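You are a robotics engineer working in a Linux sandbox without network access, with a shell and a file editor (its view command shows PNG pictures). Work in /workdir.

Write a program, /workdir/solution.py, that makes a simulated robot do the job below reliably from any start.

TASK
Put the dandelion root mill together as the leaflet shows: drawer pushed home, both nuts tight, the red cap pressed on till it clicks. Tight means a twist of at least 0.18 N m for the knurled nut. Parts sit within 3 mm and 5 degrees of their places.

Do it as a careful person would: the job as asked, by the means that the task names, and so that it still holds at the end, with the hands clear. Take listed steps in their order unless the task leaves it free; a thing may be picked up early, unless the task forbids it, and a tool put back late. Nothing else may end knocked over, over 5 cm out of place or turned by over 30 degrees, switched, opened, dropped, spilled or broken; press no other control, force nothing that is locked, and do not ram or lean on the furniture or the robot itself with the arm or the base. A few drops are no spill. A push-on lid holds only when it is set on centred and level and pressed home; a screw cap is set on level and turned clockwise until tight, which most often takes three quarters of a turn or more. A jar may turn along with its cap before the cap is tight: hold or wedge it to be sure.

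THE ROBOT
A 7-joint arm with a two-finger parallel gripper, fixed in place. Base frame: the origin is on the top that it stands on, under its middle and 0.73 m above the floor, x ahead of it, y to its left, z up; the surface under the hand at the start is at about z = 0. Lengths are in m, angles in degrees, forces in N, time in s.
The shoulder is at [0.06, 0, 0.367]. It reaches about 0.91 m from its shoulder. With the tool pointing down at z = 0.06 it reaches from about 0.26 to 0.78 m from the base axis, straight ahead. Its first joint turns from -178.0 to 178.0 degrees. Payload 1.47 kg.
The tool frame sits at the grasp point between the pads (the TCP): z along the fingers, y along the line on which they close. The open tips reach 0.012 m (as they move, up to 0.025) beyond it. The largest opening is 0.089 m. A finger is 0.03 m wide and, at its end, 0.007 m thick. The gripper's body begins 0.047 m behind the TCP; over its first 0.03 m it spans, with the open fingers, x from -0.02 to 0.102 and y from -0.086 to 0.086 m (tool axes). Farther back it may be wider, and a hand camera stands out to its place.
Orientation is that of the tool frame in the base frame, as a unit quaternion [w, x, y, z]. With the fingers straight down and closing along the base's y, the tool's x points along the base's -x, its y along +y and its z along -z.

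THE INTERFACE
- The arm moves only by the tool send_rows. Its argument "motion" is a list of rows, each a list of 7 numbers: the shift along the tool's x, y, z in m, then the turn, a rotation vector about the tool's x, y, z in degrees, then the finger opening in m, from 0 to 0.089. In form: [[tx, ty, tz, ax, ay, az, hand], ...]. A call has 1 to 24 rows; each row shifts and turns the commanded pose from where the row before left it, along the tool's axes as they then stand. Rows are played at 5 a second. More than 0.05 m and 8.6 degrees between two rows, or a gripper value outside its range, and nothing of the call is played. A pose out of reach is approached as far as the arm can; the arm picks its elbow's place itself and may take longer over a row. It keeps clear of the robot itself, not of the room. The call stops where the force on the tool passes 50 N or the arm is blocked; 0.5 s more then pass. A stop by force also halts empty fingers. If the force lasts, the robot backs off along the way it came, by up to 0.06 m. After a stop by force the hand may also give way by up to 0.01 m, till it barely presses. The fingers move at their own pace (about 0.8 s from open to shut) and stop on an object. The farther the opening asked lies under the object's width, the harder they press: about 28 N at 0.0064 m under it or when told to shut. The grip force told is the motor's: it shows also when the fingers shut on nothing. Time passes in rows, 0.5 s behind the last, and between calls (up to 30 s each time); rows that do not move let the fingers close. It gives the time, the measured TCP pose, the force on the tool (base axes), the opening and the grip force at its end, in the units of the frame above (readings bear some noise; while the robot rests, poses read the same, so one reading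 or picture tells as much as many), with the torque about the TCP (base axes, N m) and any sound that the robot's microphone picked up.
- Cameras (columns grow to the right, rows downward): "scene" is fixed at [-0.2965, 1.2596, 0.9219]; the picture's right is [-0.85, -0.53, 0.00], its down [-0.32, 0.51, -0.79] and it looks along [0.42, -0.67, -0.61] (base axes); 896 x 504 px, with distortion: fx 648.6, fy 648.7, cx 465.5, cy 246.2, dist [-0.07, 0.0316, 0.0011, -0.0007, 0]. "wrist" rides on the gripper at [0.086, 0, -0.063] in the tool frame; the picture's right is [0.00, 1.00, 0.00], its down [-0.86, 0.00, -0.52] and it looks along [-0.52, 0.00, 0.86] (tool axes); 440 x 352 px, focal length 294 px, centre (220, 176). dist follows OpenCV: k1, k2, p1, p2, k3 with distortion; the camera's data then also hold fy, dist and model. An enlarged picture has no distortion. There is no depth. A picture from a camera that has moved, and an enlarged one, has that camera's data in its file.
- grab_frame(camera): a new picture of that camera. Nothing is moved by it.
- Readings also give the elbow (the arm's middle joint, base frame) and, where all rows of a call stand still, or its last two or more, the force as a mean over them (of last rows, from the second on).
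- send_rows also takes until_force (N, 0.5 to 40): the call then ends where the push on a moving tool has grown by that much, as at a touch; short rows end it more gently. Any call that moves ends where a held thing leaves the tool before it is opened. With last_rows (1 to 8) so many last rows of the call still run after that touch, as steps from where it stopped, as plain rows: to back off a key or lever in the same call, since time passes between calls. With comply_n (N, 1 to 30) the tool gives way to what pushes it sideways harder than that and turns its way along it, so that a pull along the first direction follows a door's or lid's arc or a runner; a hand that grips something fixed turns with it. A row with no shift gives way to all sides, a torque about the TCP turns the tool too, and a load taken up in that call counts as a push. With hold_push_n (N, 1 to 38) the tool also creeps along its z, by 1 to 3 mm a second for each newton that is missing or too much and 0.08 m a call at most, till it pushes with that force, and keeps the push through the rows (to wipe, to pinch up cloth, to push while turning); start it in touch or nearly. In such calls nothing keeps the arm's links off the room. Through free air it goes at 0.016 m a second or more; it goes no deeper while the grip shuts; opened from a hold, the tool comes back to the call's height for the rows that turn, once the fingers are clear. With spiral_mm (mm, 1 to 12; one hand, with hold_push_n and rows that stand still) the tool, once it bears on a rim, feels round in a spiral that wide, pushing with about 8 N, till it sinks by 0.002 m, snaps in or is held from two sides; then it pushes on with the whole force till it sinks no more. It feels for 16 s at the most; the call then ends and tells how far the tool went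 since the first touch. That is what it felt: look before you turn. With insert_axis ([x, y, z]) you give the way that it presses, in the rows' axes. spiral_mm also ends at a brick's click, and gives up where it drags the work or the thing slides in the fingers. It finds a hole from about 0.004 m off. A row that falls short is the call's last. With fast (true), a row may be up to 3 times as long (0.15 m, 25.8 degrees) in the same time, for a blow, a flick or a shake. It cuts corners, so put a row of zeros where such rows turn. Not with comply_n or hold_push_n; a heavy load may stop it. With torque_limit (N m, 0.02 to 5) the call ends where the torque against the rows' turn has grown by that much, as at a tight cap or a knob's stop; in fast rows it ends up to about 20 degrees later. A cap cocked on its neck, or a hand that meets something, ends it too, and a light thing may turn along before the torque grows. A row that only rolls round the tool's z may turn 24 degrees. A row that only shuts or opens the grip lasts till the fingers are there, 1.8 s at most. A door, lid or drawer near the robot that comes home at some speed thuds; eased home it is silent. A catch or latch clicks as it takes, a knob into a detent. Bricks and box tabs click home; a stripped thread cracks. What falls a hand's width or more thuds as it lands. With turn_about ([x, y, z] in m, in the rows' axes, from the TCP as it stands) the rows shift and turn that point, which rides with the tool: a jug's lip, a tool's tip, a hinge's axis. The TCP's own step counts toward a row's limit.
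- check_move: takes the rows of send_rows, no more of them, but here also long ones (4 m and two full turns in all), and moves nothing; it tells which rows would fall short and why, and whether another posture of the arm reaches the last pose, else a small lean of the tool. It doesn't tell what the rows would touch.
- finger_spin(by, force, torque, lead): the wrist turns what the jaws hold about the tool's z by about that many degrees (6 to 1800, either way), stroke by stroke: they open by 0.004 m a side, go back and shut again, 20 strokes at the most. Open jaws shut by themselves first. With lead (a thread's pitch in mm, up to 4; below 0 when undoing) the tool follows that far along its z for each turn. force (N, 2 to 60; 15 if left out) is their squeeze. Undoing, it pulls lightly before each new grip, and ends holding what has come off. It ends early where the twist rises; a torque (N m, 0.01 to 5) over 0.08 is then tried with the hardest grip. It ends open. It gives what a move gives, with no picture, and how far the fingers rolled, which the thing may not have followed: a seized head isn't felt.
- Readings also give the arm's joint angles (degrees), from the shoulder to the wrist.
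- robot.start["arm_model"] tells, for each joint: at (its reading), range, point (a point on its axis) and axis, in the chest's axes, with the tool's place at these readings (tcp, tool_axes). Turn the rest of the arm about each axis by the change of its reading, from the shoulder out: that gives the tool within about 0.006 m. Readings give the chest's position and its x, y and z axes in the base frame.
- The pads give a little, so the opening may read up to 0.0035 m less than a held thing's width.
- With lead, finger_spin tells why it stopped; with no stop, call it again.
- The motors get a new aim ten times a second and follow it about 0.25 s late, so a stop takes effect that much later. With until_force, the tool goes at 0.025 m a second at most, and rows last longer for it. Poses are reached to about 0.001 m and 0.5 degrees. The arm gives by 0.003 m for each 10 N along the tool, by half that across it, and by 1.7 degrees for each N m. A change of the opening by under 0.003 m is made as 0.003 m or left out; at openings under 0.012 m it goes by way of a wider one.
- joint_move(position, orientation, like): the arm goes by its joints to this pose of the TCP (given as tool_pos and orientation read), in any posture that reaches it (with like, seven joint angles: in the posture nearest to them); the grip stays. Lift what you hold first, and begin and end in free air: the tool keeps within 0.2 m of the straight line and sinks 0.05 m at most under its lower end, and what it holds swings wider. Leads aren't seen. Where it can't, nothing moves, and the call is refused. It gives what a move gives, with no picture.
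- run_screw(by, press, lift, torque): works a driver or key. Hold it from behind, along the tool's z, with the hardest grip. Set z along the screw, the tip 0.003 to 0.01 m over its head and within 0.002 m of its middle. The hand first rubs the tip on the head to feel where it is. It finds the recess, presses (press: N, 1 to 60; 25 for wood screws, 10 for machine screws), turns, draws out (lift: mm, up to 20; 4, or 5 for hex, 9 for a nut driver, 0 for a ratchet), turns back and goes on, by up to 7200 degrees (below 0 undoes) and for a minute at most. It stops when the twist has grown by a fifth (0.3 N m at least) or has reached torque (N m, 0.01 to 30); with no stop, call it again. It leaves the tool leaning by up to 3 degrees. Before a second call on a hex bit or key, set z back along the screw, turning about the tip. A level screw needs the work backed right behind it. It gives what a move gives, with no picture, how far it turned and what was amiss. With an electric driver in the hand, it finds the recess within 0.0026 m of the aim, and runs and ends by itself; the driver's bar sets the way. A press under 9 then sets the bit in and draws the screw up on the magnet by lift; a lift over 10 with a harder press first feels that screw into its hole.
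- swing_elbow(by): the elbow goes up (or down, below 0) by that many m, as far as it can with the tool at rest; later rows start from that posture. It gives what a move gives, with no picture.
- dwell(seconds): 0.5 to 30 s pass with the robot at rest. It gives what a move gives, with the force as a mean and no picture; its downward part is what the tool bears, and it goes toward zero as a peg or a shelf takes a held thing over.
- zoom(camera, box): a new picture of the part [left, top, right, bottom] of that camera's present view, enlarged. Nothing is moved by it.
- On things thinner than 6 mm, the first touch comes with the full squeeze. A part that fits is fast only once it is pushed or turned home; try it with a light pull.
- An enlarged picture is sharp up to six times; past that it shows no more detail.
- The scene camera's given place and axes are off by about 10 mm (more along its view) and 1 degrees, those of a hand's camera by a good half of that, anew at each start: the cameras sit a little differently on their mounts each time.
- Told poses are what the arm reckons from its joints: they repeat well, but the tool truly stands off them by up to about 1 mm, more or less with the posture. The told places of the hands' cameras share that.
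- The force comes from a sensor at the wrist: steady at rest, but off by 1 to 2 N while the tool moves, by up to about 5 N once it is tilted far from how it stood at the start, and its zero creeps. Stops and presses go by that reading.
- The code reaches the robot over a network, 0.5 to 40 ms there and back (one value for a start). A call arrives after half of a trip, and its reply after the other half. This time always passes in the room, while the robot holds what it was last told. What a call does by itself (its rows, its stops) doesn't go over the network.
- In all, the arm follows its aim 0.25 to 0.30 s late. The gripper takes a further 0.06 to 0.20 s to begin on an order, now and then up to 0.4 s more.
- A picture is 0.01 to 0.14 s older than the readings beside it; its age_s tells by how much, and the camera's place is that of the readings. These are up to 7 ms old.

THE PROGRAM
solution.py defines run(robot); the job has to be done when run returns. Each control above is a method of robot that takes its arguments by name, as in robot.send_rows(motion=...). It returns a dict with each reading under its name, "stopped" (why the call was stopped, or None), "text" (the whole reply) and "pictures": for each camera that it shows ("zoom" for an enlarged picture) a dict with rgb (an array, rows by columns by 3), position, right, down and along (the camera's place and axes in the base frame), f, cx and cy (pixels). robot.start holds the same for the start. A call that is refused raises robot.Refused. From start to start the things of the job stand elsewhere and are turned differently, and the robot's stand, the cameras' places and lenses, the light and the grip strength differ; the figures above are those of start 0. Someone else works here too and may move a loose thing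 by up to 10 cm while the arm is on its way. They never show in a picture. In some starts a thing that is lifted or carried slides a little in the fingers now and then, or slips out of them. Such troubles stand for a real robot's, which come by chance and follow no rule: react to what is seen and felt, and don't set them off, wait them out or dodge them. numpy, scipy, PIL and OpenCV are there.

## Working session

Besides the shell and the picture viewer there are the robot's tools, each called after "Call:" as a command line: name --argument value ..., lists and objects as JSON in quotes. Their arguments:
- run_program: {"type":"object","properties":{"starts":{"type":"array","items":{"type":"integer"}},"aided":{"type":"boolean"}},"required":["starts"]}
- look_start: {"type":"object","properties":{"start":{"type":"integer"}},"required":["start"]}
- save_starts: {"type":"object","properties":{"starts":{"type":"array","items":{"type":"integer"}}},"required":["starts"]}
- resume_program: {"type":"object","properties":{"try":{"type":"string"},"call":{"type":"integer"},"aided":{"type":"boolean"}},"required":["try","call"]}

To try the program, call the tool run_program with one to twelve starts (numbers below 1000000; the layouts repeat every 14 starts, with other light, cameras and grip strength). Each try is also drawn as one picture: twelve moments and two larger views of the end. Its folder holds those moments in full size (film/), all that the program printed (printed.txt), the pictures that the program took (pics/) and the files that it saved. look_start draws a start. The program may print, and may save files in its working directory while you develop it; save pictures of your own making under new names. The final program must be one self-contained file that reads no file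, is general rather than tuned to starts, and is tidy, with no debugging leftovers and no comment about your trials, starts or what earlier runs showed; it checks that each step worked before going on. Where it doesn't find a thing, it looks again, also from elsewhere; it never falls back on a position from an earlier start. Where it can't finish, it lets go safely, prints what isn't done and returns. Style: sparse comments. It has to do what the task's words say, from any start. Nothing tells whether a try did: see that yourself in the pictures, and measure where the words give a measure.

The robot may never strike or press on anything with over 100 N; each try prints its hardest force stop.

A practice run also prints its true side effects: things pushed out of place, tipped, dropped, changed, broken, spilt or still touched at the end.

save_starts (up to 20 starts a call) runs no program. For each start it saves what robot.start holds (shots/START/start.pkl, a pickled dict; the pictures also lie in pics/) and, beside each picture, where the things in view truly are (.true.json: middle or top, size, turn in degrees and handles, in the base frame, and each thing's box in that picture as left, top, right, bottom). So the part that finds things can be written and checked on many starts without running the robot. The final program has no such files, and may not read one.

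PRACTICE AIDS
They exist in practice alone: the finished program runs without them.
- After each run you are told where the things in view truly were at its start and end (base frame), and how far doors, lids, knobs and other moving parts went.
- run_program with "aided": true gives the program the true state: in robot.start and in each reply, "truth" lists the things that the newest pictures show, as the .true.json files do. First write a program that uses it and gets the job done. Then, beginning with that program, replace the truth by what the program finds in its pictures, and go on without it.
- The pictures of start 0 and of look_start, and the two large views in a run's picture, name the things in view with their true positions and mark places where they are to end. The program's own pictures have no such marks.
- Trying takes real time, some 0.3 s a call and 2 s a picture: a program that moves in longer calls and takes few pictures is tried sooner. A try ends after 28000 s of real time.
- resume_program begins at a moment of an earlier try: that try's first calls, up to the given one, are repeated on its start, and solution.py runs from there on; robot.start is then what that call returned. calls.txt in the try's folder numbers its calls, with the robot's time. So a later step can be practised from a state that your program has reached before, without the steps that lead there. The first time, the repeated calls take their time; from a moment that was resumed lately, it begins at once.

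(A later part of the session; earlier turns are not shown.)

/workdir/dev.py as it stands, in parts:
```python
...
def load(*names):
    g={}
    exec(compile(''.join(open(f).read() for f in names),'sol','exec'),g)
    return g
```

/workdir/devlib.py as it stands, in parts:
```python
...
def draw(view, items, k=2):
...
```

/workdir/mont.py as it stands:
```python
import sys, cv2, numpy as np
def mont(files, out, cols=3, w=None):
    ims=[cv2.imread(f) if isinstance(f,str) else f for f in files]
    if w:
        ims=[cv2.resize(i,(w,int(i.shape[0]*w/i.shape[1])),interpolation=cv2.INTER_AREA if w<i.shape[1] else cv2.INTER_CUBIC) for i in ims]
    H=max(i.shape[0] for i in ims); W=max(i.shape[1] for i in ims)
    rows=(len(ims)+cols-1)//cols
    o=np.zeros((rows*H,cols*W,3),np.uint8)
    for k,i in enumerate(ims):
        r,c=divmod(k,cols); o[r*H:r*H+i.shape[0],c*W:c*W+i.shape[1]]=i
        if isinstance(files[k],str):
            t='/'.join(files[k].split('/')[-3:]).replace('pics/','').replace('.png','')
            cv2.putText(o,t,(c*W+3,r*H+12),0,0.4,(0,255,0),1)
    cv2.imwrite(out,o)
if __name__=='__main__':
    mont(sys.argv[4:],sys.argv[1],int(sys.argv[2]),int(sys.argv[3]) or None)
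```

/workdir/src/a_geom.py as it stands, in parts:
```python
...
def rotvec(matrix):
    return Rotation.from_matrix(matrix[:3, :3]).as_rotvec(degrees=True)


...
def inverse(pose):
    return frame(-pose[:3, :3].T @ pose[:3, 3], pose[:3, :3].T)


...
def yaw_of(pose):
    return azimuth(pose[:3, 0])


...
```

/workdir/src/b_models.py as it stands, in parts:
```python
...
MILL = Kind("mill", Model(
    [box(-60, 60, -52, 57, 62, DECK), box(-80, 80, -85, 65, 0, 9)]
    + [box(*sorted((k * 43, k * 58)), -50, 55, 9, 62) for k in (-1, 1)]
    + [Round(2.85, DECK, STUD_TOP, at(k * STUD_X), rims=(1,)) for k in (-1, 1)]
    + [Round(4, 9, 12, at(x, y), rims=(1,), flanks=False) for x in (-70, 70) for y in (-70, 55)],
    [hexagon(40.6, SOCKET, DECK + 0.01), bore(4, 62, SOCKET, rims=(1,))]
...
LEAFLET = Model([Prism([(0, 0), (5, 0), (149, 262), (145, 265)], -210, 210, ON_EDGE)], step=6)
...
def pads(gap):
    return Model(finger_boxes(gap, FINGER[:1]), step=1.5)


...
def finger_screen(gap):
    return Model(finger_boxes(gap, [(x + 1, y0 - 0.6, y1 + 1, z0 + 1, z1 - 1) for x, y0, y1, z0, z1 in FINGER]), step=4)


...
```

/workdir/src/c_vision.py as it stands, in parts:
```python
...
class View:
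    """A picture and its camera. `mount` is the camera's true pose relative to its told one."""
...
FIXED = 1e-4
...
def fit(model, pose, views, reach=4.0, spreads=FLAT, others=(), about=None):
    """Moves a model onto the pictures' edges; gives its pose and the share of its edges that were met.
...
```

Call:
run_program --starts '[0,3]' --aided true

```text
start 0: the program ran to its end; ended at 62 s after 28 calls; force stops 0; side effects: none; picture: runs/006_start0/film.png
truly, at the start (base frame, m): grounds drawer middle [0.231, 0.592, 0.024], turned 56.0 degrees; ring burr middle [0.293, 0.183, 0.011], turned 175.0 degrees; burr spindle middle [0.494, 0.381, 0.073], turned -105.0 degrees; mill hopper middle [0.486, 0.571, 0.023], turned -77.0 degrees; bearing bridge middle [0.397, 0.141, 0.01], turned -107.0 degrees; spacer collar middle [0.268, 0.701, 0.008], turned -103.0 degrees; mill crank middle [0.192, 0.334, 0.017], turned 146.0 degrees; knurled nut middle [0.203, 0.099, 0.008], turned -96.0 degrees; knurled nut middle [0.289, 0.113, 0.008], turned 96.0 degrees; spindle cap middle [0.357, 0.721, 0.009], turned 24.0 degrees
truly, at the end (base frame, m): grounds drawer middle [0.231, 0.592, 0.024], turned 56.0 degrees; ring burr middle [0.293, 0.183, 0.011], turned 175.0 degrees; burr spindle middle [0.494, 0.381, 0.073], turned -105.0 degrees; mill hopper middle [0.486, 0.571, 0.023], turned -77.0 degrees; bearing bridge middle [0.397, 0.141, 0.01], turned -107.0 degrees; spacer collar middle [0.268, 0.701, 0.008], turned -103.0 degrees; mill crank middle [0.192, 0.334, 0.017], turned 146.0 degrees; knurled nut middle [0.203, 0.099, 0.008], turned -96.0 degrees; knurled nut middle [0.289, 0.113, 0.008], turned 96.0 degrees; spindle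 cap middle [0.357, 0.721, 0.009], turned 24.0 degrees; mill leaflet middle [0.55, 0.075, 0.133], turned -89.0 degrees
mill [373.39 429.12  -1.49] -90.37293891134895 mount [-2.91  5.43  2.76] [-0.02  0.23 -0.14] leaflet [367.59  93.16  -0.65] 1.1240700210020174
5 [[5.3, -103.0], [4.8, -90.2], [-13.6, 15.8], [-35.0, 108.4], [-24.6, 94.7], [-17.1, 47.6], [-29.0, 71.8], [-14.6, 86.0], [-11.9, 107.6]]

start 3: the program ran to its end; ended at 67 s after 29 calls; force stops 0; side effects: none; picture: runs/006_start3/film.png
truly, at the start (base frame, m): grounds drawer middle [0.25, 0.336, 0.024], turned 127.0 degrees; ring burr middle [0.571, 0.224, 0.011], turned -25.0 degrees; burr spindle middle [0.598, 0.385, 0.073], turned 1.0 degrees; mill hopper middle [0.303, 0.204, 0.023], turned -88.0 degrees; bearing bridge middle [0.578, 0.119, 0.01], turned 152.0 degrees; spacer collar middle [0.217, 0.494, 0.008], turned 68.0 degrees; mill crank middle [0.317, 0.493, 0.017], turned 175.0 degrees; knurled nut middle [0.38, 0.205, 0.008], turned 122.0 degrees; knurled nut middle [0.481, 0.207, 0.008], turned 30.0 degrees; spindle cap middle [0.136, 0.363, 0.009], turned -124.0 degrees
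truly, at the end (base frame, m): grounds drawer middle [0.25, 0.336, 0.024], turned 127.0 degrees; ring burr middle [0.571, 0.224, 0.011], turned -25.0 degrees; burr spindle middle [0.598, 0.385, 0.073], turned 1.0 degrees; mill hopper middle [0.303, 0.204, 0.023], turned -88.0 degrees; bearing bridge middle [0.578, 0.119, 0.01], turned 152.0 degrees; mill crank middle [0.317, 0.493, 0.017], turned 175.0 degrees; knurled nut middle [0.38, 0.205, 0.008], turned 122.0 degrees; knurled nut middle [0.481, 0.207, 0.008], turned 30.0 degrees; spindle holder middle [0.598, 0.385, 0.01], turned 1.0 degrees; mill leaflet middle [0.757, 0.564, 0.133], turned 6.0 degrees
mill [420.85 371.22  -0.33] 0.028913046651739584 mount [-0.97  1.26  7.14] [-0.39  0.25 -0.02] leaflet [346.93 104.94   5.02] 5.724469986380715
5 [[24.8, 125.2], [28.1, 95.1], [38.4, -6.9], [69.3, -90.9], [127.9, -92.3], [76.9, -100.0], [63.3, -96.3], [86.7, -111.8], [45.9, -67.4]]
```

```bash
cd /workdir; cat > tmp/t3.py <<'EOF'
from devlib import *
for run in ('006_start0','006_start3'):
    D=pickle.load(open(f'runs/{run}/log.pkl','rb')); L=D['log']
    V=[View(l['pic'],D['mount'],[(finger_screen(round(l['gap'])),l['pose'])]) for l in L]
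    for v,l in zip(V,L):
        p,s=fit(MILL.model,D['mill'],[v],2,(3,3,3,FIXED,FIXED,2)); d=inverse(D['mill'])@p
        f,s2=fit(pads(l['gap']),l['pose'],[View(l['pic'],D['mount'])],2,(3,3,3,1,1,1)); e=inverse(l['pose'])@f
        print(d[:3,3],round(yaw_of(d),2),round(s,2),'|',e[:3,3],rotvec(e),round(s2,2))
mont([draw(v,[(MILL.model,D['mill']),(LEAFLET,D['leaflet'])],1) for v in V],'tmp/m.png',3)
EOF
./py tmp/t3.py
```

```text
[ 0.02 -0.1   0.03] -0.14 0.79 | [-1.19 -0.58 -0.65] [0.63 0.05 1.29] 0.64
[0.13 0.24 0.1 ] -0.06 0.81 | [-1.69 -0.34 -0.8 ] [-0.94 -1.45 -0.36] 0.59
[-0.13 -0.75 -0.84] -0.0 0.77 | [ 0.33  0.56 -0.02] [-1.42 -0.85 -0.85] 0.63
[ 0.12 -0.07  0.11] 0.15 0.79 | [ 1.08 -0.48  0.13] [-0.75  0.77 -0.43] 0.69
[ 1.95 -1.19 -0.81] -0.01 0.79 | [ 1.02  0.17 -1.47] [-0.08 -0.67 -0.11] 0.72
[-0.61 -0.88 -1.3 ] -0.06 0.72 | [ 0.52  0.65 -1.51] [-0.11 -0.64 -0.15] 0.7
[-0.04  1.34  0.56] 0.57 0.61 | [ 1.01  0.49 -1.4 ] [-0.04 -0.7  -0.05] 0.69
[ 1.16  0.6  -0.05] -0.16 0.79 | [ 0.69  0.51 -1.55] [-0.06 -0.73 -0.09] 0.71
[-0.18  1.7  -0.74] 0.34 0.79 | [ 1.26 -0.44 -1.38] [ 0.03 -0.92 -0.07] 0.71
[0.14 0.2  0.08] -0.05 0.78 | [ 1.26 -0.72 -0.93] [ 0.78 -0.66  0.7 ] 0.64
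[-0.07 -0.01 -0.14] 0.04 0.83 | [ 0.57 -0.33 -0.39] [-0.76  0.26 -0.86] 0.64
[ 0.11 -0.54 -0.56] 0.17 0.69 | [-0.31  0.14 -0.4 ] [-1.29 -0.92 -1.44] 0.7
[-0.18 -0.03 -0.3 ] -0.05 0.74 | [-0.93 -0.2  -1.01] [ 0.81 -0.55  1.02] 0.62
[-0.12  0.94 -1.76] -0.01 0.77 | [-1.02  0.09 -2.38] [ 0.16 -0.66 -0.02] 0.75
[ 0.    0.56 -1.66] 0.17 0.83 | [ 0.29  0.14 -0.79] [-0.3  -0.08 -0.94] 0.77
[0.34 0.98 0.39] -0.02 0.63 | [-1.02  0.71 -2.76] [-0.44 -0.97 -0.03] 0.7
[-0.06  0.63  0.19] 0.09 0.73 | [-6.73  0.61  4.48] [ 1.21 -0.7   0.7 ] 0.49
[-0.49  0.37 -1.03] 0.16 0.82 | [-0.16 -0.34 -2.62] [-0.05 -1.07  0.39] 0.73
```

View /workdir/tmp/m.png

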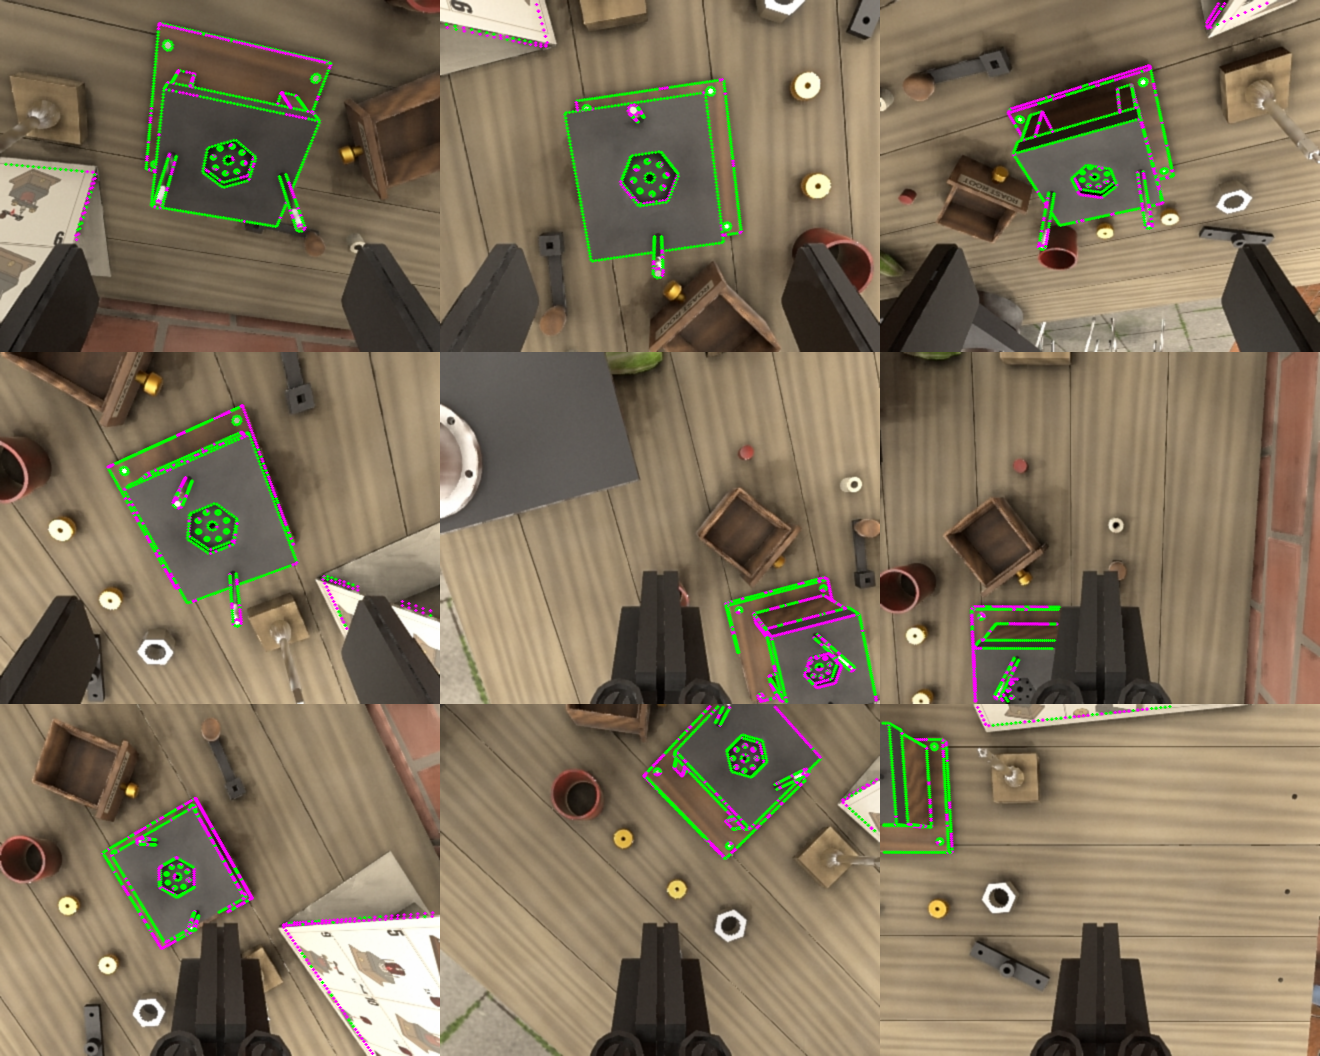

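```bash
cd /workdir && ls && wc -l src/*.py && cat src/a_geom.py src/b_models.py
```

```text
dev.py
devlib.py
mont.py
pics
py
runs
shots
solution.py
src
start0
tmp
  217 src/a_geom.py
  130 src/b_models.py
  268 src/c_vision.py
  124 src/d_arm.py
  142 src/e_bench.py
  881 total
"""Puts the dandelion root mill together in the order of its leaflet.

Every thing is found by fitting a solid model to the edges in the cameras' pictures.
Lengths are in mm, angles in degrees, forces in N; poses are 4 x 4 matrices in the base frame.
"""
from functools import lru_cache

import cv2
import numpy as np
from scipy.spatial.transform import Rotation

# ---------------------------------------------------------------- geometry

UP = np.array([0.0, 0.0, 1.0])


def rotation(vector):
    return Rotation.from_rotvec(np.asarray(vector, float), degrees=True).as_matrix()


def rotvec(matrix):
    return Rotation.from_matrix(matrix[:3, :3]).as_rotvec(degrees=True)


def frame(position=(0, 0, 0), turn=(0, 0, 0)):
    pose = np.eye(4)
    pose[:3, :3] = turn if np.ndim(turn) == 2 else rotation(turn)
    pose[:3, 3] = position
    return pose


def at(x=0.0, y=0.0, z=0.0, yaw=0.0):
    return frame((x, y, z), (0, 0, yaw))


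def inverse(pose):
    return frame(-pose[:3, :3].T @ pose[:3, 3], pose[:3, :3].T)


def apply(pose, points):
    return np.asarray(points, float) @ pose[:3, :3].T + pose[:3, 3]


def shifted(pose, by):
    return frame(by) @ pose


def raised(pose, by):
    return shifted(pose, (0, 0, by))


def unit(vector):
    vector = np.asarray(vector, float)
    return vector / (np.linalg.norm(vector, axis=-1, keepdims=True) + 1e-12)


def wrap(angle, period=360.0):
    return (angle + period / 2) % period - period / 2


def azimuth(vector):
    return float(np.degrees(np.arctan2(vector[1], vector[0])))


def heading(angle):
    return np.array([np.cos(np.radians(angle)), np.sin(np.radians(angle)), 0.0])


def yaw_of(pose):
    return azimuth(pose[:3, 0])


def lean_of(pose):
    return float(np.degrees(np.arccos(np.clip(pose[2, 2], -1, 1))))


def apart(a, b):
    return float(np.linalg.norm(a[:3, 3] - b[:3, 3]))


def tool_down(position, side, pitch=0.0):
    """Fingers down with the camera toward the azimuth `side`; a positive pitch turns them away from it."""
    return at(*position, side) @ frame(turn=(180, 0, 0)) @ frame(turn=(0, -pitch, 0))


# ---------------------------------------------------------------- solids

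class Prism:
    """A convex polygon, counter-clockwise, drawn out from z0 to z1."""

    def __init__(self, corners, z0, z1, pose=None, rims=(0, 1)):
        self.corners, self.z, self.rims = np.array(corners, float), (z0, z1), rims
        self.pose = np.eye(4) if pose is None else pose
        self.back = inverse(self.pose)
        self.sides = np.roll(self.corners, -1, 0) - self.corners
        self.normals = unit(self.sides)[:, ::-1] * (1, -1)
        self.offsets = (self.normals * self.corners).sum(1)

    def distance(self, points):
        p = apply(self.back, points)
        across = (p[..., :2] @ self.normals.T - self.offsets).max(-1)
        return np.maximum(across, np.maximum(self.z[0] - p[..., 2], p[..., 2] - self.z[1]))

    def edges(self, eye, step):
        lines = [((*c, self.z[k]), (*(c + s), self.z[k])) for k in self.rims for c, s in zip(self.corners, self.sides)]
        if eye is not None and len(self.rims) == 2:
            lines += [((*c, self.z[0]), (*c, self.z[1])) for c in self.corners]
        return sample_lines(lines, step, self.pose)


class Round:
    """A cylinder or cone frustum about z."""

    def __init__(self, radius, z0, z1, pose=None, rims=(0, 1), top_radius=None, flanks=True):
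        self.r = (radius, radius if top_radius is None else top_radius)
        self.z, self.rims, self.flanks = (z0, z1), rims, flanks
        self.pose = np.eye(4) if pose is None else pose
        self.back = inverse(self.pose)

    def distance(self, points):
        p = apply(self.back, points)
        across = np.hypot(p[..., 0], p[..., 1]) - np.interp(p[..., 2], self.z, self.r)
        return np.maximum(across, np.maximum(self.z[0] - p[..., 2], p[..., 2] - self.z[1]))

    def edges(self, eye, step):
        lines = []
        for k in self.rims:
            count = max(10, int(2 * np.pi * self.r[k] / step))
            half = np.pi / count
            a = np.arange(count + 1) * 2 * half
            ring = np.c_[np.cos(a), np.sin(a)] * self.r[k] / np.cos(half)
            lines += [((*p, self.z[k]), (*q, self.z[k])) for p, q in zip(ring, ring[1:])]
        if eye is not None and self.flanks:
            e = apply(self.back, eye)
            slope = (self.r[1] - self.r[0]) / (self.z[1] - self.z[0])
            grazing = (self.r[0] + slope * (e[2] - self.z[0])) / max(np.hypot(e[0], e[1]), 1e-6)
            for sign in (-1, 1) if abs(grazing) < 0.9 else ():
                d = heading(azimuth(e) + sign * np.degrees(np.arccos(grazing)))
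                lines.append((d * self.r[0] + UP * self.z[0], d * self.r[1] + UP * self.z[1]))
        return sample_lines(lines, step, self.pose)


def sample_lines(lines, step, pose):
    if not lines:
        return np.zeros((0, 3)), np.zeros((0, 3))
    start, end = np.array(lines, float).transpose(1, 0, 2)
    counts = np.maximum(1, (np.linalg.norm(end - start, axis=1) / step - 0.2).astype(int))
    which = np.repeat(np.arange(len(lines)), counts)
    share = (np.arange(len(which)) - (np.cumsum(counts) - counts)[which] + 0.5) / counts[which]
    points = start[which] + (end - start)[which] * share[:, None]
    return apply(pose, points), unit(end - start)[which] @ pose[:3, :3].T


def box(x0, x1, y0, y1, z0, z1, **options):
    return Prism([(x0, y0), (x1, y0), (x1, y1), (x0, y1)], z0, z1, **options)


def square(width, z0, z1, **options):
    return box(-width / 2, width / 2, -width / 2, width / 2, z0, z1, **options)


def hexagon(flats, z0, z1, **options):
    return Prism([heading(30 + 60 * k)[:2] * flats / np.sqrt(3) for k in range(6)], z0, z1, **options)


class Model:
    """Solids less holes, with the spacing at which its edges are sampled."""

    def __init__(self, solids, holes=(), step=2.0):
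        self.solids, self.holes, self.step = list(solids), list(holes), step
        self.cloud = np.vstack([s.edges(np.array([1e4, 0, 1e4]), 2.5 * step)[0] for s in self.solids])
        self.middle = (self.cloud.min(0) + self.cloud.max(0)) / 2
        self.radius = np.linalg.norm(self.cloud - self.middle, axis=1).max()

    def distance(self, points):
        d = np.min([s.distance(points) for s in self.solids], 0)
        for hole in self.holes:
            d = np.maximum(d, -hole.distance(points))
        return d

    def blocks(self, points, eye):
        """Tells which of the points this model hides from the eye."""
        rays = unit(eye - points)
        nearest = ((self.middle - points) * rays).sum(1)
        depth = np.maximum(0.8, nearest - self.radius)
        end = np.minimum(np.linalg.norm(eye - points, axis=1), nearest + self.radius)
        passing = np.linalg.norm(points + rays * nearest[:, None] - self.middle, axis=1)
        live, hidden = np.flatnonzero((passing < self.radius) & (depth < end)), np.zeros(len(points), bool)
        while len(live):
            d = self.distance(points[live] + rays[live] * depth[live, None])
            hidden[live] = d < -0.1
            depth[live] += np.maximum(d * 0.9, 0.8)
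            live = live[~hidden[live] & (depth[live] < end[live])]
        return hidden

    def edges(self, eye=None):
        """Points and tangents of the edges, only the visible ones where an eye is given."""
        found = [s.edges(eye, self.step) for s in self.solids] + [h.edges(None, self.step) for h in self.holes]
        points, tangents = (np.vstack(v) for v in zip(*found))
        keep = self.distance(points) > -0.1
        for hole in self.holes:
            keep &= hole.distance(points) > -0.1
        points, tangents = points[keep], tangents[keep]
        if eye is None:
            return points, tangents
        seen = ~self.blocks(points, eye)
        return points[seen], tangents[seen]


def clearance(a, pose_a, b, pose_b):
    """A lower bound of the distance between two models, below zero where they overlap."""
    between = inverse(pose_b) @ pose_a
    rough = np.linalg.norm(apply(between, a.middle) - b.middle) - a.radius - b.radius
    if rough > 40:
        return rough
    return min(b.distance(apply(between, a.cloud)).min(), a.distance(apply(inverse(between), b.cloud)).min())


# ---------------------------------------------------------------- the things

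STUD_X, STUD_TOP, DECK, SOCKET = 47.0, 149.5, 82.0, 74.0
FORWARD = frame(turn=(90, 0, 0))
ON_EDGE = frame(turn=np.array([[0.0, 0, 1], [1, 0, 0], [0, 1, 0]]))


def bore(radius, z0, z1, **options):
    return Round(radius, z0 - 0.01, z1 + 0.01, **options)


def ring_of(radius, z, count=12):
    return [heading(360 * k / count) * radius + UP * z for k in range(count)]


class Kind:
    """One sort of thing. Its frame stands on the bench, z up.

    period: the yaw after which it looks the same, 0 if round. levels: heights of the edges seen from above.
    paint: a colour and points that show it. grips: the first is the one that it is fitted with.
    """

    def __init__(self, name, model, period, levels, paint=None, grips=()):
        self.name, self.model, self.period, self.paint, self.grips = name, model, period, paint, grips
        points, tangents = model.edges(np.array([0.0, 0.0, 1e5]))
        flat = np.abs(tangents[:, 2]) < 0.1
        chosen = [flat & (np.abs(points[:, 2] - z) < 0.3) for z in levels]
        self.outline = [(z, points[c], tangents[c]) for z, c in zip(levels, chosen)]
        self.height = model.cloud[:, 2].max()


class Grip:
    """Where the finger tips go, the width between them, and the camera's possible sides (None: any)."""

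    def __init__(self, point, width, sides=None):
        self.point, self.width = np.array(point, float), width
        self.sides = range(0, 360, 15) if sides is None else sides


MILL = Kind("mill", Model(
    [box(-60, 60, -52, 57, 62, DECK), box(-80, 80, -85, 65, 0, 9)]
    + [box(*sorted((k * 43, k * 58)), -50, 55, 9, 62) for k in (-1, 1)]
    + [Round(2.85, DECK, STUD_TOP, at(k * STUD_X), rims=(1,)) for k in (-1, 1)]
    + [Round(4, 9, 12, at(x, y), rims=(1,), flanks=False) for x in (-70, 70) for y in (-70, 55)],
    [hexagon(40.6, SOCKET, DECK + 0.01), bore(4, 62, SOCKET, rims=(1,))]
    + [bore(1.75, 62, SOCKET, pose=frame(p), rims=(1,)) for p in ring_of(13.5, 0, 8)], 2.5),
    360, (9, 12, DECK))

DRAWER = Kind("drawer", Model(
    [box(-42, 42, 0, 90, 0, 41), box(-50, 50, -7.5, 0, 0, 47.5),
     Round(4.5, 7.5, 17, at(z=25) @ FORWARD), Round(8.25, 17, 26, at(z=25) @ FORWARD)],
    [box(-37, 37, 4.5, 85, 4.5, 41.01)], 2.5),
    360, (41, 47.5), ("brown", [(x, y, 41) for x in (-25, 0, 25) for y in (20, 45, 70)]),
    [Grip((-4 + k * 26 + 4, -1.5, 24), 12, (0, 180)) for k in (1, -1)])

BURR = Kind("ring burr", Model([hexagon(40, 0, 21)], [bore(14.3, 0, 21)], 1.5),
            60, (21,), None, [Grip((0, 0, 10.5), 40, range(30, 390, 60))])

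SPINDLE = Kind("spindle", Model(
    [Round(3.7, 0, 8, rims=(), flanks=False), Round(12.3, 8, 21, top_radius=11.8, rims=(0,)),
     Round(11.8, 21, 32, top_radius=5.2, rims=()), Round(5, 32, 97.5), square(7.05, 97.5, 112.2),
     Round(2, 112.2, 120, rims=()), Round(2, 120, 121, top_radius=1.2, rims=(1,))], step=1.0),
    90, (), None, [Grip((0, 0, 78), 10, range(0, 360, 90))])

HOLDER = Kind("spindle holder", Model(
    [square(60, 0, 20), Round(12.3, 20, 33, top_radius=11.8, rims=(0,)), Round(11.8, 33, 44, top_radius=5.2, rims=()),
     Round(5, 44, 109.5), square(7.05, 109.5, 124.2), Round(2, 124.2, 133, rims=(1,))], step=2.0),
    90, (20,), ("pine", ring_of(22, 20)))

HOPPER = Kind("hopper", Model([Round(27.2, 0, 20, rims=(0,)), Round(27.2, 20, 46, top_radius=29.85, rims=(1,))],
                              [bore(24.35, 0, 20, rims=(0,)), bore(24.35, 20, 46, top_radius=26.93, rims=(1,))]),
              0, (46,), ("red", ring_of(28.4, 46)), [Grip((0, 0, 38), 59.5)])

BRIDGE = Kind("bridge", Model([box(-60, 60, -11, 11, 0, 8), Round(10.5, 8, 20)],
                              [bore(5.25, 0, 20)] + [bore(3.65, 0, 8, pose=at(k * STUD_X)) for k in (-1, 1)], 1.5),
              180, (8, 20), ("iron", [(x, y, 8) for x in (-55, -35, -22, 22, 35, 55) for y in (-6, 6)]),
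              [Grip((0, 0, 1.5), 22, (0, 180)), Grip((0, 0, 9.5), 21)])

NUT = Kind("nut", Model([Round(12.25, 0, 15)], [bore(3.3, 0, 15)], 1.0),
           0, (15,), ("brass", ring_of(8, 15)), [Grip((0, 0, 3), 25.5)])

COLLAR = Kind("collar", Model([Round(10, 0, 16)], [bore(5.35, 0, 16)], 1.0),
              0, (16,), ("white", ring_of(7.7, 16)), [Grip((0, 0, 4), 20)])

CRANK = Kind("crank", Model(
    [square(22, 0, 12), box(11, 88, -7, 7, 0, 5), Round(7, 5, 16, at(78), rims=()), Round(12, 16, 30, at(78))],
    [square(7.4, -0.01, 12.01)], 1.5),
    360, (5, 12, 30), ("iron", [(x, 0, 5) for x in range(15, 60, 6)]),
    [Grip((0, 0, 1.5), 22, (0, 180)), Grip((78, 0, 14), 24)])

CAP = Kind("cap", Model([Round(9, 0, 17)], step=1.0), 0, (17,), ("red", ring_of(5, 17)), [Grip((0, 0, 3), 18)])

LEAFLET = Model([Prism([(0, 0), (5, 0), (149, 262), (145, 265)], -210, 210, ON_EDGE)], step=6)
BEHIND_LEAFLET = Model([Prism([(0, 0), (195, 0), (155, 267), (143, 267)], -212, 212, ON_EDGE)], step=8)
WALL = Model([box(-1200, 1200, 200, 300, 0, 900)], step=60)
STAND = Model([box(-137, 137, -117, 227, 0, 102), Round(65, 102, 430, at(60)), Round(36, 102, 1100, at(-100, 180))], step=8)


def tip_depth(gap):
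    """How far the finger tips reach beyond the TCP: the fingers hang on a parallel linkage."""
    return float(np.sqrt(55 ** 2 - (gap / 2 - 8.9) ** 2) - 30)


def finger_boxes(gap, boxes):
    return [box(-half, half, *sorted((k * (gap / 2 + y0), k * (gap / 2 + y1))), tip_depth(gap) - z0, tip_depth(gap) - z1)
            for k in (-1, 1) for half, y0, y1, z0, z1 in boxes]


FINGER = [(15, 0, 7, 38, 0), (9, 7, 13, 38, 10), (16, 3, 19, 54, 38), (12, 17, 35, 72, 52)]


@lru_cache(None)
def pads(gap):
    return Model(finger_boxes(gap, FINGER[:1]), step=1.5)


@lru_cache(None)
def finger_screen(gap):
    return Model(finger_boxes(gap, [(x + 1, y0 - 0.6, y1 + 1, z0 + 1, z1 - 1) for x, y0, y1, z0, z1 in FINGER]), step=4)


@lru_cache(None)
def hand(gap):
    wide = max(52, gap / 2 + 42)
    body = [box(-20, 20, -52, 52, -95, -47), box(-12, 12, -wide, wide, -95, -50), box(-38, 38, -52, 52, -155, -85),
            box(-58, -20, -23, 23, -135, -85), box(68, 110, -22, 22, -105, -52), box(35, 80, -12, 12, -150, -85),
            Round(56, -300, -155)]
    return Model(finger_boxes(gap, FINGER) + body, step=3)
```

```bash
cd /workdir && cat src/c_vision.py
```

```text
# ---------------------------------------------------------------- pictures

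class View:
    """A picture and its camera. `mount` is the camera's true pose relative to its told one."""

    def __init__(self, picture, mount=None, screens=()):
        rgb = np.asarray(picture["rgb"], np.float32)
        self.f, self.centre = picture["f"], np.array([picture["cx"], picture["cy"]])
        if picture.get("dist") is not None:
            lens = np.array([[self.f, 0, self.centre[0]], [0, picture["fy"], self.centre[1]], [0, 0, 1]])
            ideal = np.array([[self.f, 0, self.centre[0]], [0, self.f, self.centre[1]], [0, 0, 1]])
            rgb = cv2.undistort(rgb, lens, np.array(picture["dist"], float), None, ideal)
        self.picture, self.image = picture, cv2.GaussianBlur(rgb, (0, 0), 0.6) + 20
        self.size = np.array(rgb.shape[1::-1])
        axes = np.array([picture["right"], picture["down"], picture["along"]]).T
        self.told = frame(np.array(picture["position"]) * 1000, Rotation.from_matrix(axes).as_matrix())
        self.mount = np.eye(4) if mount is None else mount
        self.screens = list(screens)

    @property
    def pose(self):
        return self.told @ self.mount

    @property
    def eye(self):
        return self.pose[:3, 3]

    def project(self, points, pose=None):
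        local = apply(inverse(self.pose if pose is None else pose), points)
        return local[..., :2] / np.maximum(local[..., 2:], 1.0) * self.f + self.centre - 0.5

    def holds(self, pixels, margin=2):
        return ((pixels >= margin) & (pixels <= self.size - 1 - margin)).all(-1)

    def shows(self, points, others=()):
        seen = self.holds(self.project(points))
        for model, pose in [*self.screens, *others]:
            if seen.any():
                back = inverse(pose)
                seen[seen] = ~model.blocks(apply(back, points[seen]), apply(back, self.eye))
        return seen

    def sample(self, pixels):
        maps = np.ascontiguousarray(pixels, np.float32).reshape(len(pixels), -1, 2)
        values = cv2.remap(self.image, maps, None, cv2.INTER_LINEAR, borderMode=cv2.BORDER_REPLICATE)
        return values.reshape(*pixels.shape[:-1], 3)


class Trace:
    """The visible edges of one model in one view, and where the picture has edges near them."""

    def __init__(self, view, model, pose, others=()):
        self.view = view
        points, tangents = model.edges(apply(inverse(pose), view.eye))
        seen = view.shows(apply(pose, points), others)
        self.points, self.tangents, self.share = points[seen], tangents[seen], seen.mean()

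    def match(self, pose, reach):
        view, world = self.view, apply(pose, self.points)
        pixels = view.project(world)
        along = unit(view.project(apply(pose, self.points + 0.1 * self.tangents)) - pixels)
        self.normals = along[:, ::-1] * (1, -1)
        self.grain = np.linalg.norm(world - view.eye, axis=1).mean() / view.f
        self.reach = max(reach, 2 * self.grain)
        span = np.ceil(self.reach / self.grain) + 2
        steps = np.arange(-span, span + 0.1, 0.5)
        lines = pixels[:, None] + steps[None, :, None] * self.normals[:, None]
        strips = [view.sample(lines + k * along[:, None]) for k in (-1.5, 0, 1.5)]
        profile = np.mean(strips, 0)
        across = np.linalg.norm(profile[:, 2:] - profile[:, :-2], axis=2)
        lengthwise = np.linalg.norm(strips[2] - strips[0], axis=2)[:, 2:-2] / 3
        before, here, after = across[:, :-2], across[:, 1:-1], across[:, 2:]
        contrast = here / profile[:, 2:-2].mean(2)
        peak = (here >= before) & (here > after) & (contrast > 0.015) & (here > 2 * lengthwise)
        peak &= view.holds(lines[:, 2:-2], 1)
        offsets = steps[2:-2] + 0.25 * (before - after) / np.minimum(before - 2 * here + after, -1e-6)
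        merit = peak * contrast / (contrast + 0.08) * np.exp(-(offsets * self.grain / self.reach) ** 2)
        best = (np.arange(len(pixels)), merit.argmax(1))
        self.strength = peak[best] * contrast[best] / (contrast[best] + 0.05)
        self.targets = pixels + np.where(peak[best], offsets[best], 0)[:, None] * self.normals

    def errors(self, pose, camera=None):
        pixels = self.view.project(apply(pose, self.points), camera)
        return ((pixels - self.targets) * self.normals).sum(1) * self.grain

    def agrees(self, pose):
        return (self.strength > 0.3) & (np.abs(self.errors(pose)) < max(0.8 * self.grain, 0.35))


def solve(residuals, traces, x, spreads):
    """One robust Gauss-Newton round from x; `spreads` tells how far each unknown is likely to lie from zero."""
    weights = np.concatenate([t.strength * 20 / (len(t.points) + 40) / (0.05 + 0.2 * t.grain) ** 2 for t in traces])
    widths = np.concatenate([np.full(len(t.points), 0.6 * t.reach) for t in traces])
    base, prior = residuals(x), 1 / np.square(spreads)
    jacobian = np.array([residuals(x + 0.01 * d) - base for d in np.eye(len(x))]).T / 0.01
    step = np.zeros(len(x))
    for _ in range(8):
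        w = weights / (1 + ((base + jacobian @ step) / widths) ** 2) ** 2
        step = -np.linalg.solve(jacobian.T @ (jacobian * w[:, None]) + np.diag(prior), jacobian.T @ (w * base) + prior * x)
    return x + step


def agreement(traces, pose):
    return float(np.concatenate([t.agrees(pose) for t in traces]).mean())


FIXED = 1e-4
FLAT = (30, 30, 0.7, FIXED, FIXED, 20)


def fit(model, pose, views, reach=4.0, spreads=FLAT, others=(), about=None):
    """Moves a model onto the pictures' edges; gives its pose and the share of its edges that were met.

    `spreads` holds its freedom to shift and to turn, in the frame `about` (its own by default).
    """
    about = pose if about is None else about
    local = inverse(about) @ pose

    def moved(d):
        return about @ frame(d[:3], d[3:]) @ local

    x, traces = np.zeros(6), []
    for k, r in enumerate([reach, reach] + [r for r in (12, 8, 5, 3, 2, 1.2, 0.8, 0.6) if r < reach]):
        if k % 3 == 0:
            traces = [t for t in (Trace(v, model, moved(x), others) for v in views) if len(t.points) > 8]
        if not traces:
            return pose, 0.0
        for t in traces:
            t.match(moved(x), r)
        x = solve(lambda d: np.concatenate([t.errors(moved(d)) for t in traces]), traces, x, spreads)
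    return moved(x), agreement(traces, moved(x))


def fit_mount(mill, sightings, grippers, mount):
    """Fits the mill and the hand camera's mounting together; `mount` is changed in place.

    sightings: views with the mill's pose as fitted to each alone. grippers: views with the pads and the tool's pose.
    """
    x = np.zeros(12)
    for k, reach in enumerate((1.5, 2, 1.5, 1.5, 1, 0.8, 0.6)):
        poses = [mill @ frame(x[:3], x[3:6]) if k else alone for _, alone in sightings]
        traces = [Trace(view, MILL.model, pose) for (view, _), pose in zip(sightings, poses)]
        riders = [(Trace(view, model, tool), tool) for view, model, tool in grippers] if k > 1 else []
        for t, pose in [*zip(traces, poses), *riders]:
            t.match(pose, reach)

        def residuals(d):
            pairs = [(t, mill @ frame(d[:3], d[3:6])) for t in traces] + riders
            return np.concatenate([t.errors(pose, t.view.told @ frame(d[6:9], d[9:])) for t, pose in pairs])

        for t in traces if k == 0 else ():
            t.reach = 50
        for _ in range(1 if k else 3):
            x = solve(residuals, traces + [t for t, _ in riders], x, (30, 30, 1, FIXED, FIXED, 20, 8, 8, 8, 1, 1, 1))
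        mount[:] = frame(x[6:9], x[9:])
    mill = mill @ frame(x[:3], x[3:6])
    return mill, agreement(traces, mill)


# ---------------------------------------------------------------- searching

CELL = 1.5


def tints(rgb, bench):
    """Brightness, redness and yellowness against the bench's colour."""
    c = np.log(rgb / bench)
    return c.mean(-1), c[..., 0] - c[..., 1], c[..., 1] - c[..., 2]


def likeness(colour, rgb, bench):
    light, red, yellow = tints(rgb, bench)
    margins = {"red": (red - 0.22) / 0.06}[colour] if colour == "red" else np.ones_like(light) * 9
    return 1 / (1 + np.exp(-np.clip(margins, -20, 20)))


class Plan:
    """A view laid flat at any height, over a square of the bench."""

    def __init__(self, view, middle, half):
        self.view, self.layers = view, {}
        ticks = np.arange(-half, half + CELL, CELL)
        grid = np.stack(np.meshgrid(middle[0] + ticks, middle[1] + ticks), -1)
        inside = view.holds(view.project(np.dstack([grid, np.full(grid.shape[:2], 30.0)])), -10)
        rows, columns = np.flatnonzero(inside.any(1)), np.flatnonzero(inside.any(0))
        self.grid = grid[rows[0]:rows[-1] + 1, columns[0]:columns[-1] + 1] if inside.sum() > 100 else None

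    def layer(self, z):
        """The colours, and the edges' directions as doubled angles."""
        if z not in self.layers:
            pixels = self.view.project(np.dstack([self.grid, np.full(self.grid.shape[:2], float(z))]))
            rgb = self.view.sample(pixels)
            smooth = cv2.GaussianBlur(np.log(rgb), (0, 0), 0.6)
            gx, gy = (cv2.Sobel(smooth, cv2.CV_32F, *d, scale=1 / 8) for d in ((1, 0), (0, 1)))
            field = np.dstack([(gy * gy - gx * gx).sum(2), -2 * (gx * gy).sum(2)])
            field *= (self.view.holds(pixels) / ((gx * gx + gy * gy).sum(2) + 0.06 ** 2))[..., None]
            self.layers[z] = rgb, cv2.GaussianBlur(field.astype(np.float32), (0, 0), 0.7)
        return self.layers[z]


def correlate(image, points, values):
    cells = np.round(points[:, :2] / CELL).astype(int)
    half = np.abs(cells).max()
    kernel = np.zeros((2 * half + 1,) * 2, np.float32)
    np.add.at(kernel, (cells[:, 1] + half, cells[:, 0] + half), values)
    return cv2.filter2D(np.asarray(image, np.float32), -1, kernel, borderType=cv2.BORDER_CONSTANT)


def search(kind, plan, bench=None, count=3, yaws=None, floor=0.0):
    """The poses where a kind's outline and colour match a plan best."""
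    if plan.grid is None:
        return []
    if yaws is None:
        yaws = np.arange(0, kind.period, 5 if kind.model.radius > 35 else 10) if kind.period else [0]
    total = sum(len(points) for _, points, _ in kind.outline)
    if kind.paint:
        spots = np.array(kind.paint[1], float)
        painted = likeness(kind.paint[0], plan.layer(floor + spots[0, 2])[0], bench)
    best, best_yaw = np.zeros(plan.grid.shape[:2]), np.zeros(plan.grid.shape[:2])
    for yaw in yaws:
        score = 0
        for z, points, tangents in kind.outline:
            field, turned = plan.layer(floor + z)[1], apply(at(yaw=yaw), points)
            doubled = 2 * (np.arctan2(tangents[:, 1], tangents[:, 0]) + np.radians(yaw))
            score += correlate(field[..., 0], turned, np.cos(doubled) / total)
            score += correlate(field[..., 1], turned, np.sin(doubled) / total)
        if kind.paint:
            score *= correlate(painted, apply(at(yaw=yaw), spots), 1 / len(spots))
        best_yaw[score > best] = yaw
        best = np.maximum(best, score)
    poses = []
    while len(poses) < count and best.max() > 0.08:
        cell = np.unravel_index(best.argmax(), best.shape)
        poses.append(at(*plan.grid[cell], floor, best_yaw[cell]))
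        best[np.linalg.norm(plan.grid - plan.grid[cell], axis=2) < 12] = 0
    return poses


LOOSE = (30, 30, 10, 1.5, 1.5, 20)


def find_mill(view, middle, half):
    """The best fit of the mill in one view, with its share of met edges."""
    guesses = search(MILL, Plan(view, middle, half), count=3)
    fits = [fit(MILL.model, pose @ at(yaw=yaw), [view], 6, LOOSE) for pose in guesses for yaw in (0, 90, 180, 270)]
    return max(fits, key=lambda f: f[1], default=(None, 0.0))


def find_leaflet(view, near):
    """The leaning white board: where the inside of its border is brightest against the outside."""
    slant = unit([0, 145, 265])
    border = [((x, h), (0, k)) for x in np.linspace(-180, 180, 7) for h, k in ((0, -1), (302, 1))]
    border += [((k * 210, h), (k, 0)) for h in np.linspace(30, 270, 6) for k in (-1, 1)]
    bands = np.array([[(x + 14 * s * dx) * np.array([1, 0, 0]) + (h + 14 * s * dh) * slant for (x, h), (dx, dh) in border]
                      for s in (-1, 1)])
    pale = np.log(cv2.dilate(view.image.min(2), np.ones((3, 3))))
    ticks = np.arange(-450, 451, 12)
    places = np.array([near + (x, y, 0) for x in ticks for y in ticks if np.hypot(x, y) < 450])
    best = (0.0, None)
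    for yaw in range(0, 360, 4):
        pixels = view.project(places[:, None, None] + apply(at(yaw=yaw), bands))
        columns, rows = np.clip(pixels, 0, view.size - 1).astype(int).transpose(3, 0, 1, 2)
        steps = np.minimum(pale[rows, columns][:, 0] - pale[rows, columns][:, 1], 0.35) * view.holds(pixels).all(1)
        k = steps.mean(1).argmax()
        best = max(best, (steps[k].mean(), at(*places[k], yaw)), key=lambda b: b[0])
    return fit(LEAFLET, best[1], [view], 15, (30, 30, FIXED, FIXED, FIXED, 10))[0] if best[0] > 0.15 else None
```

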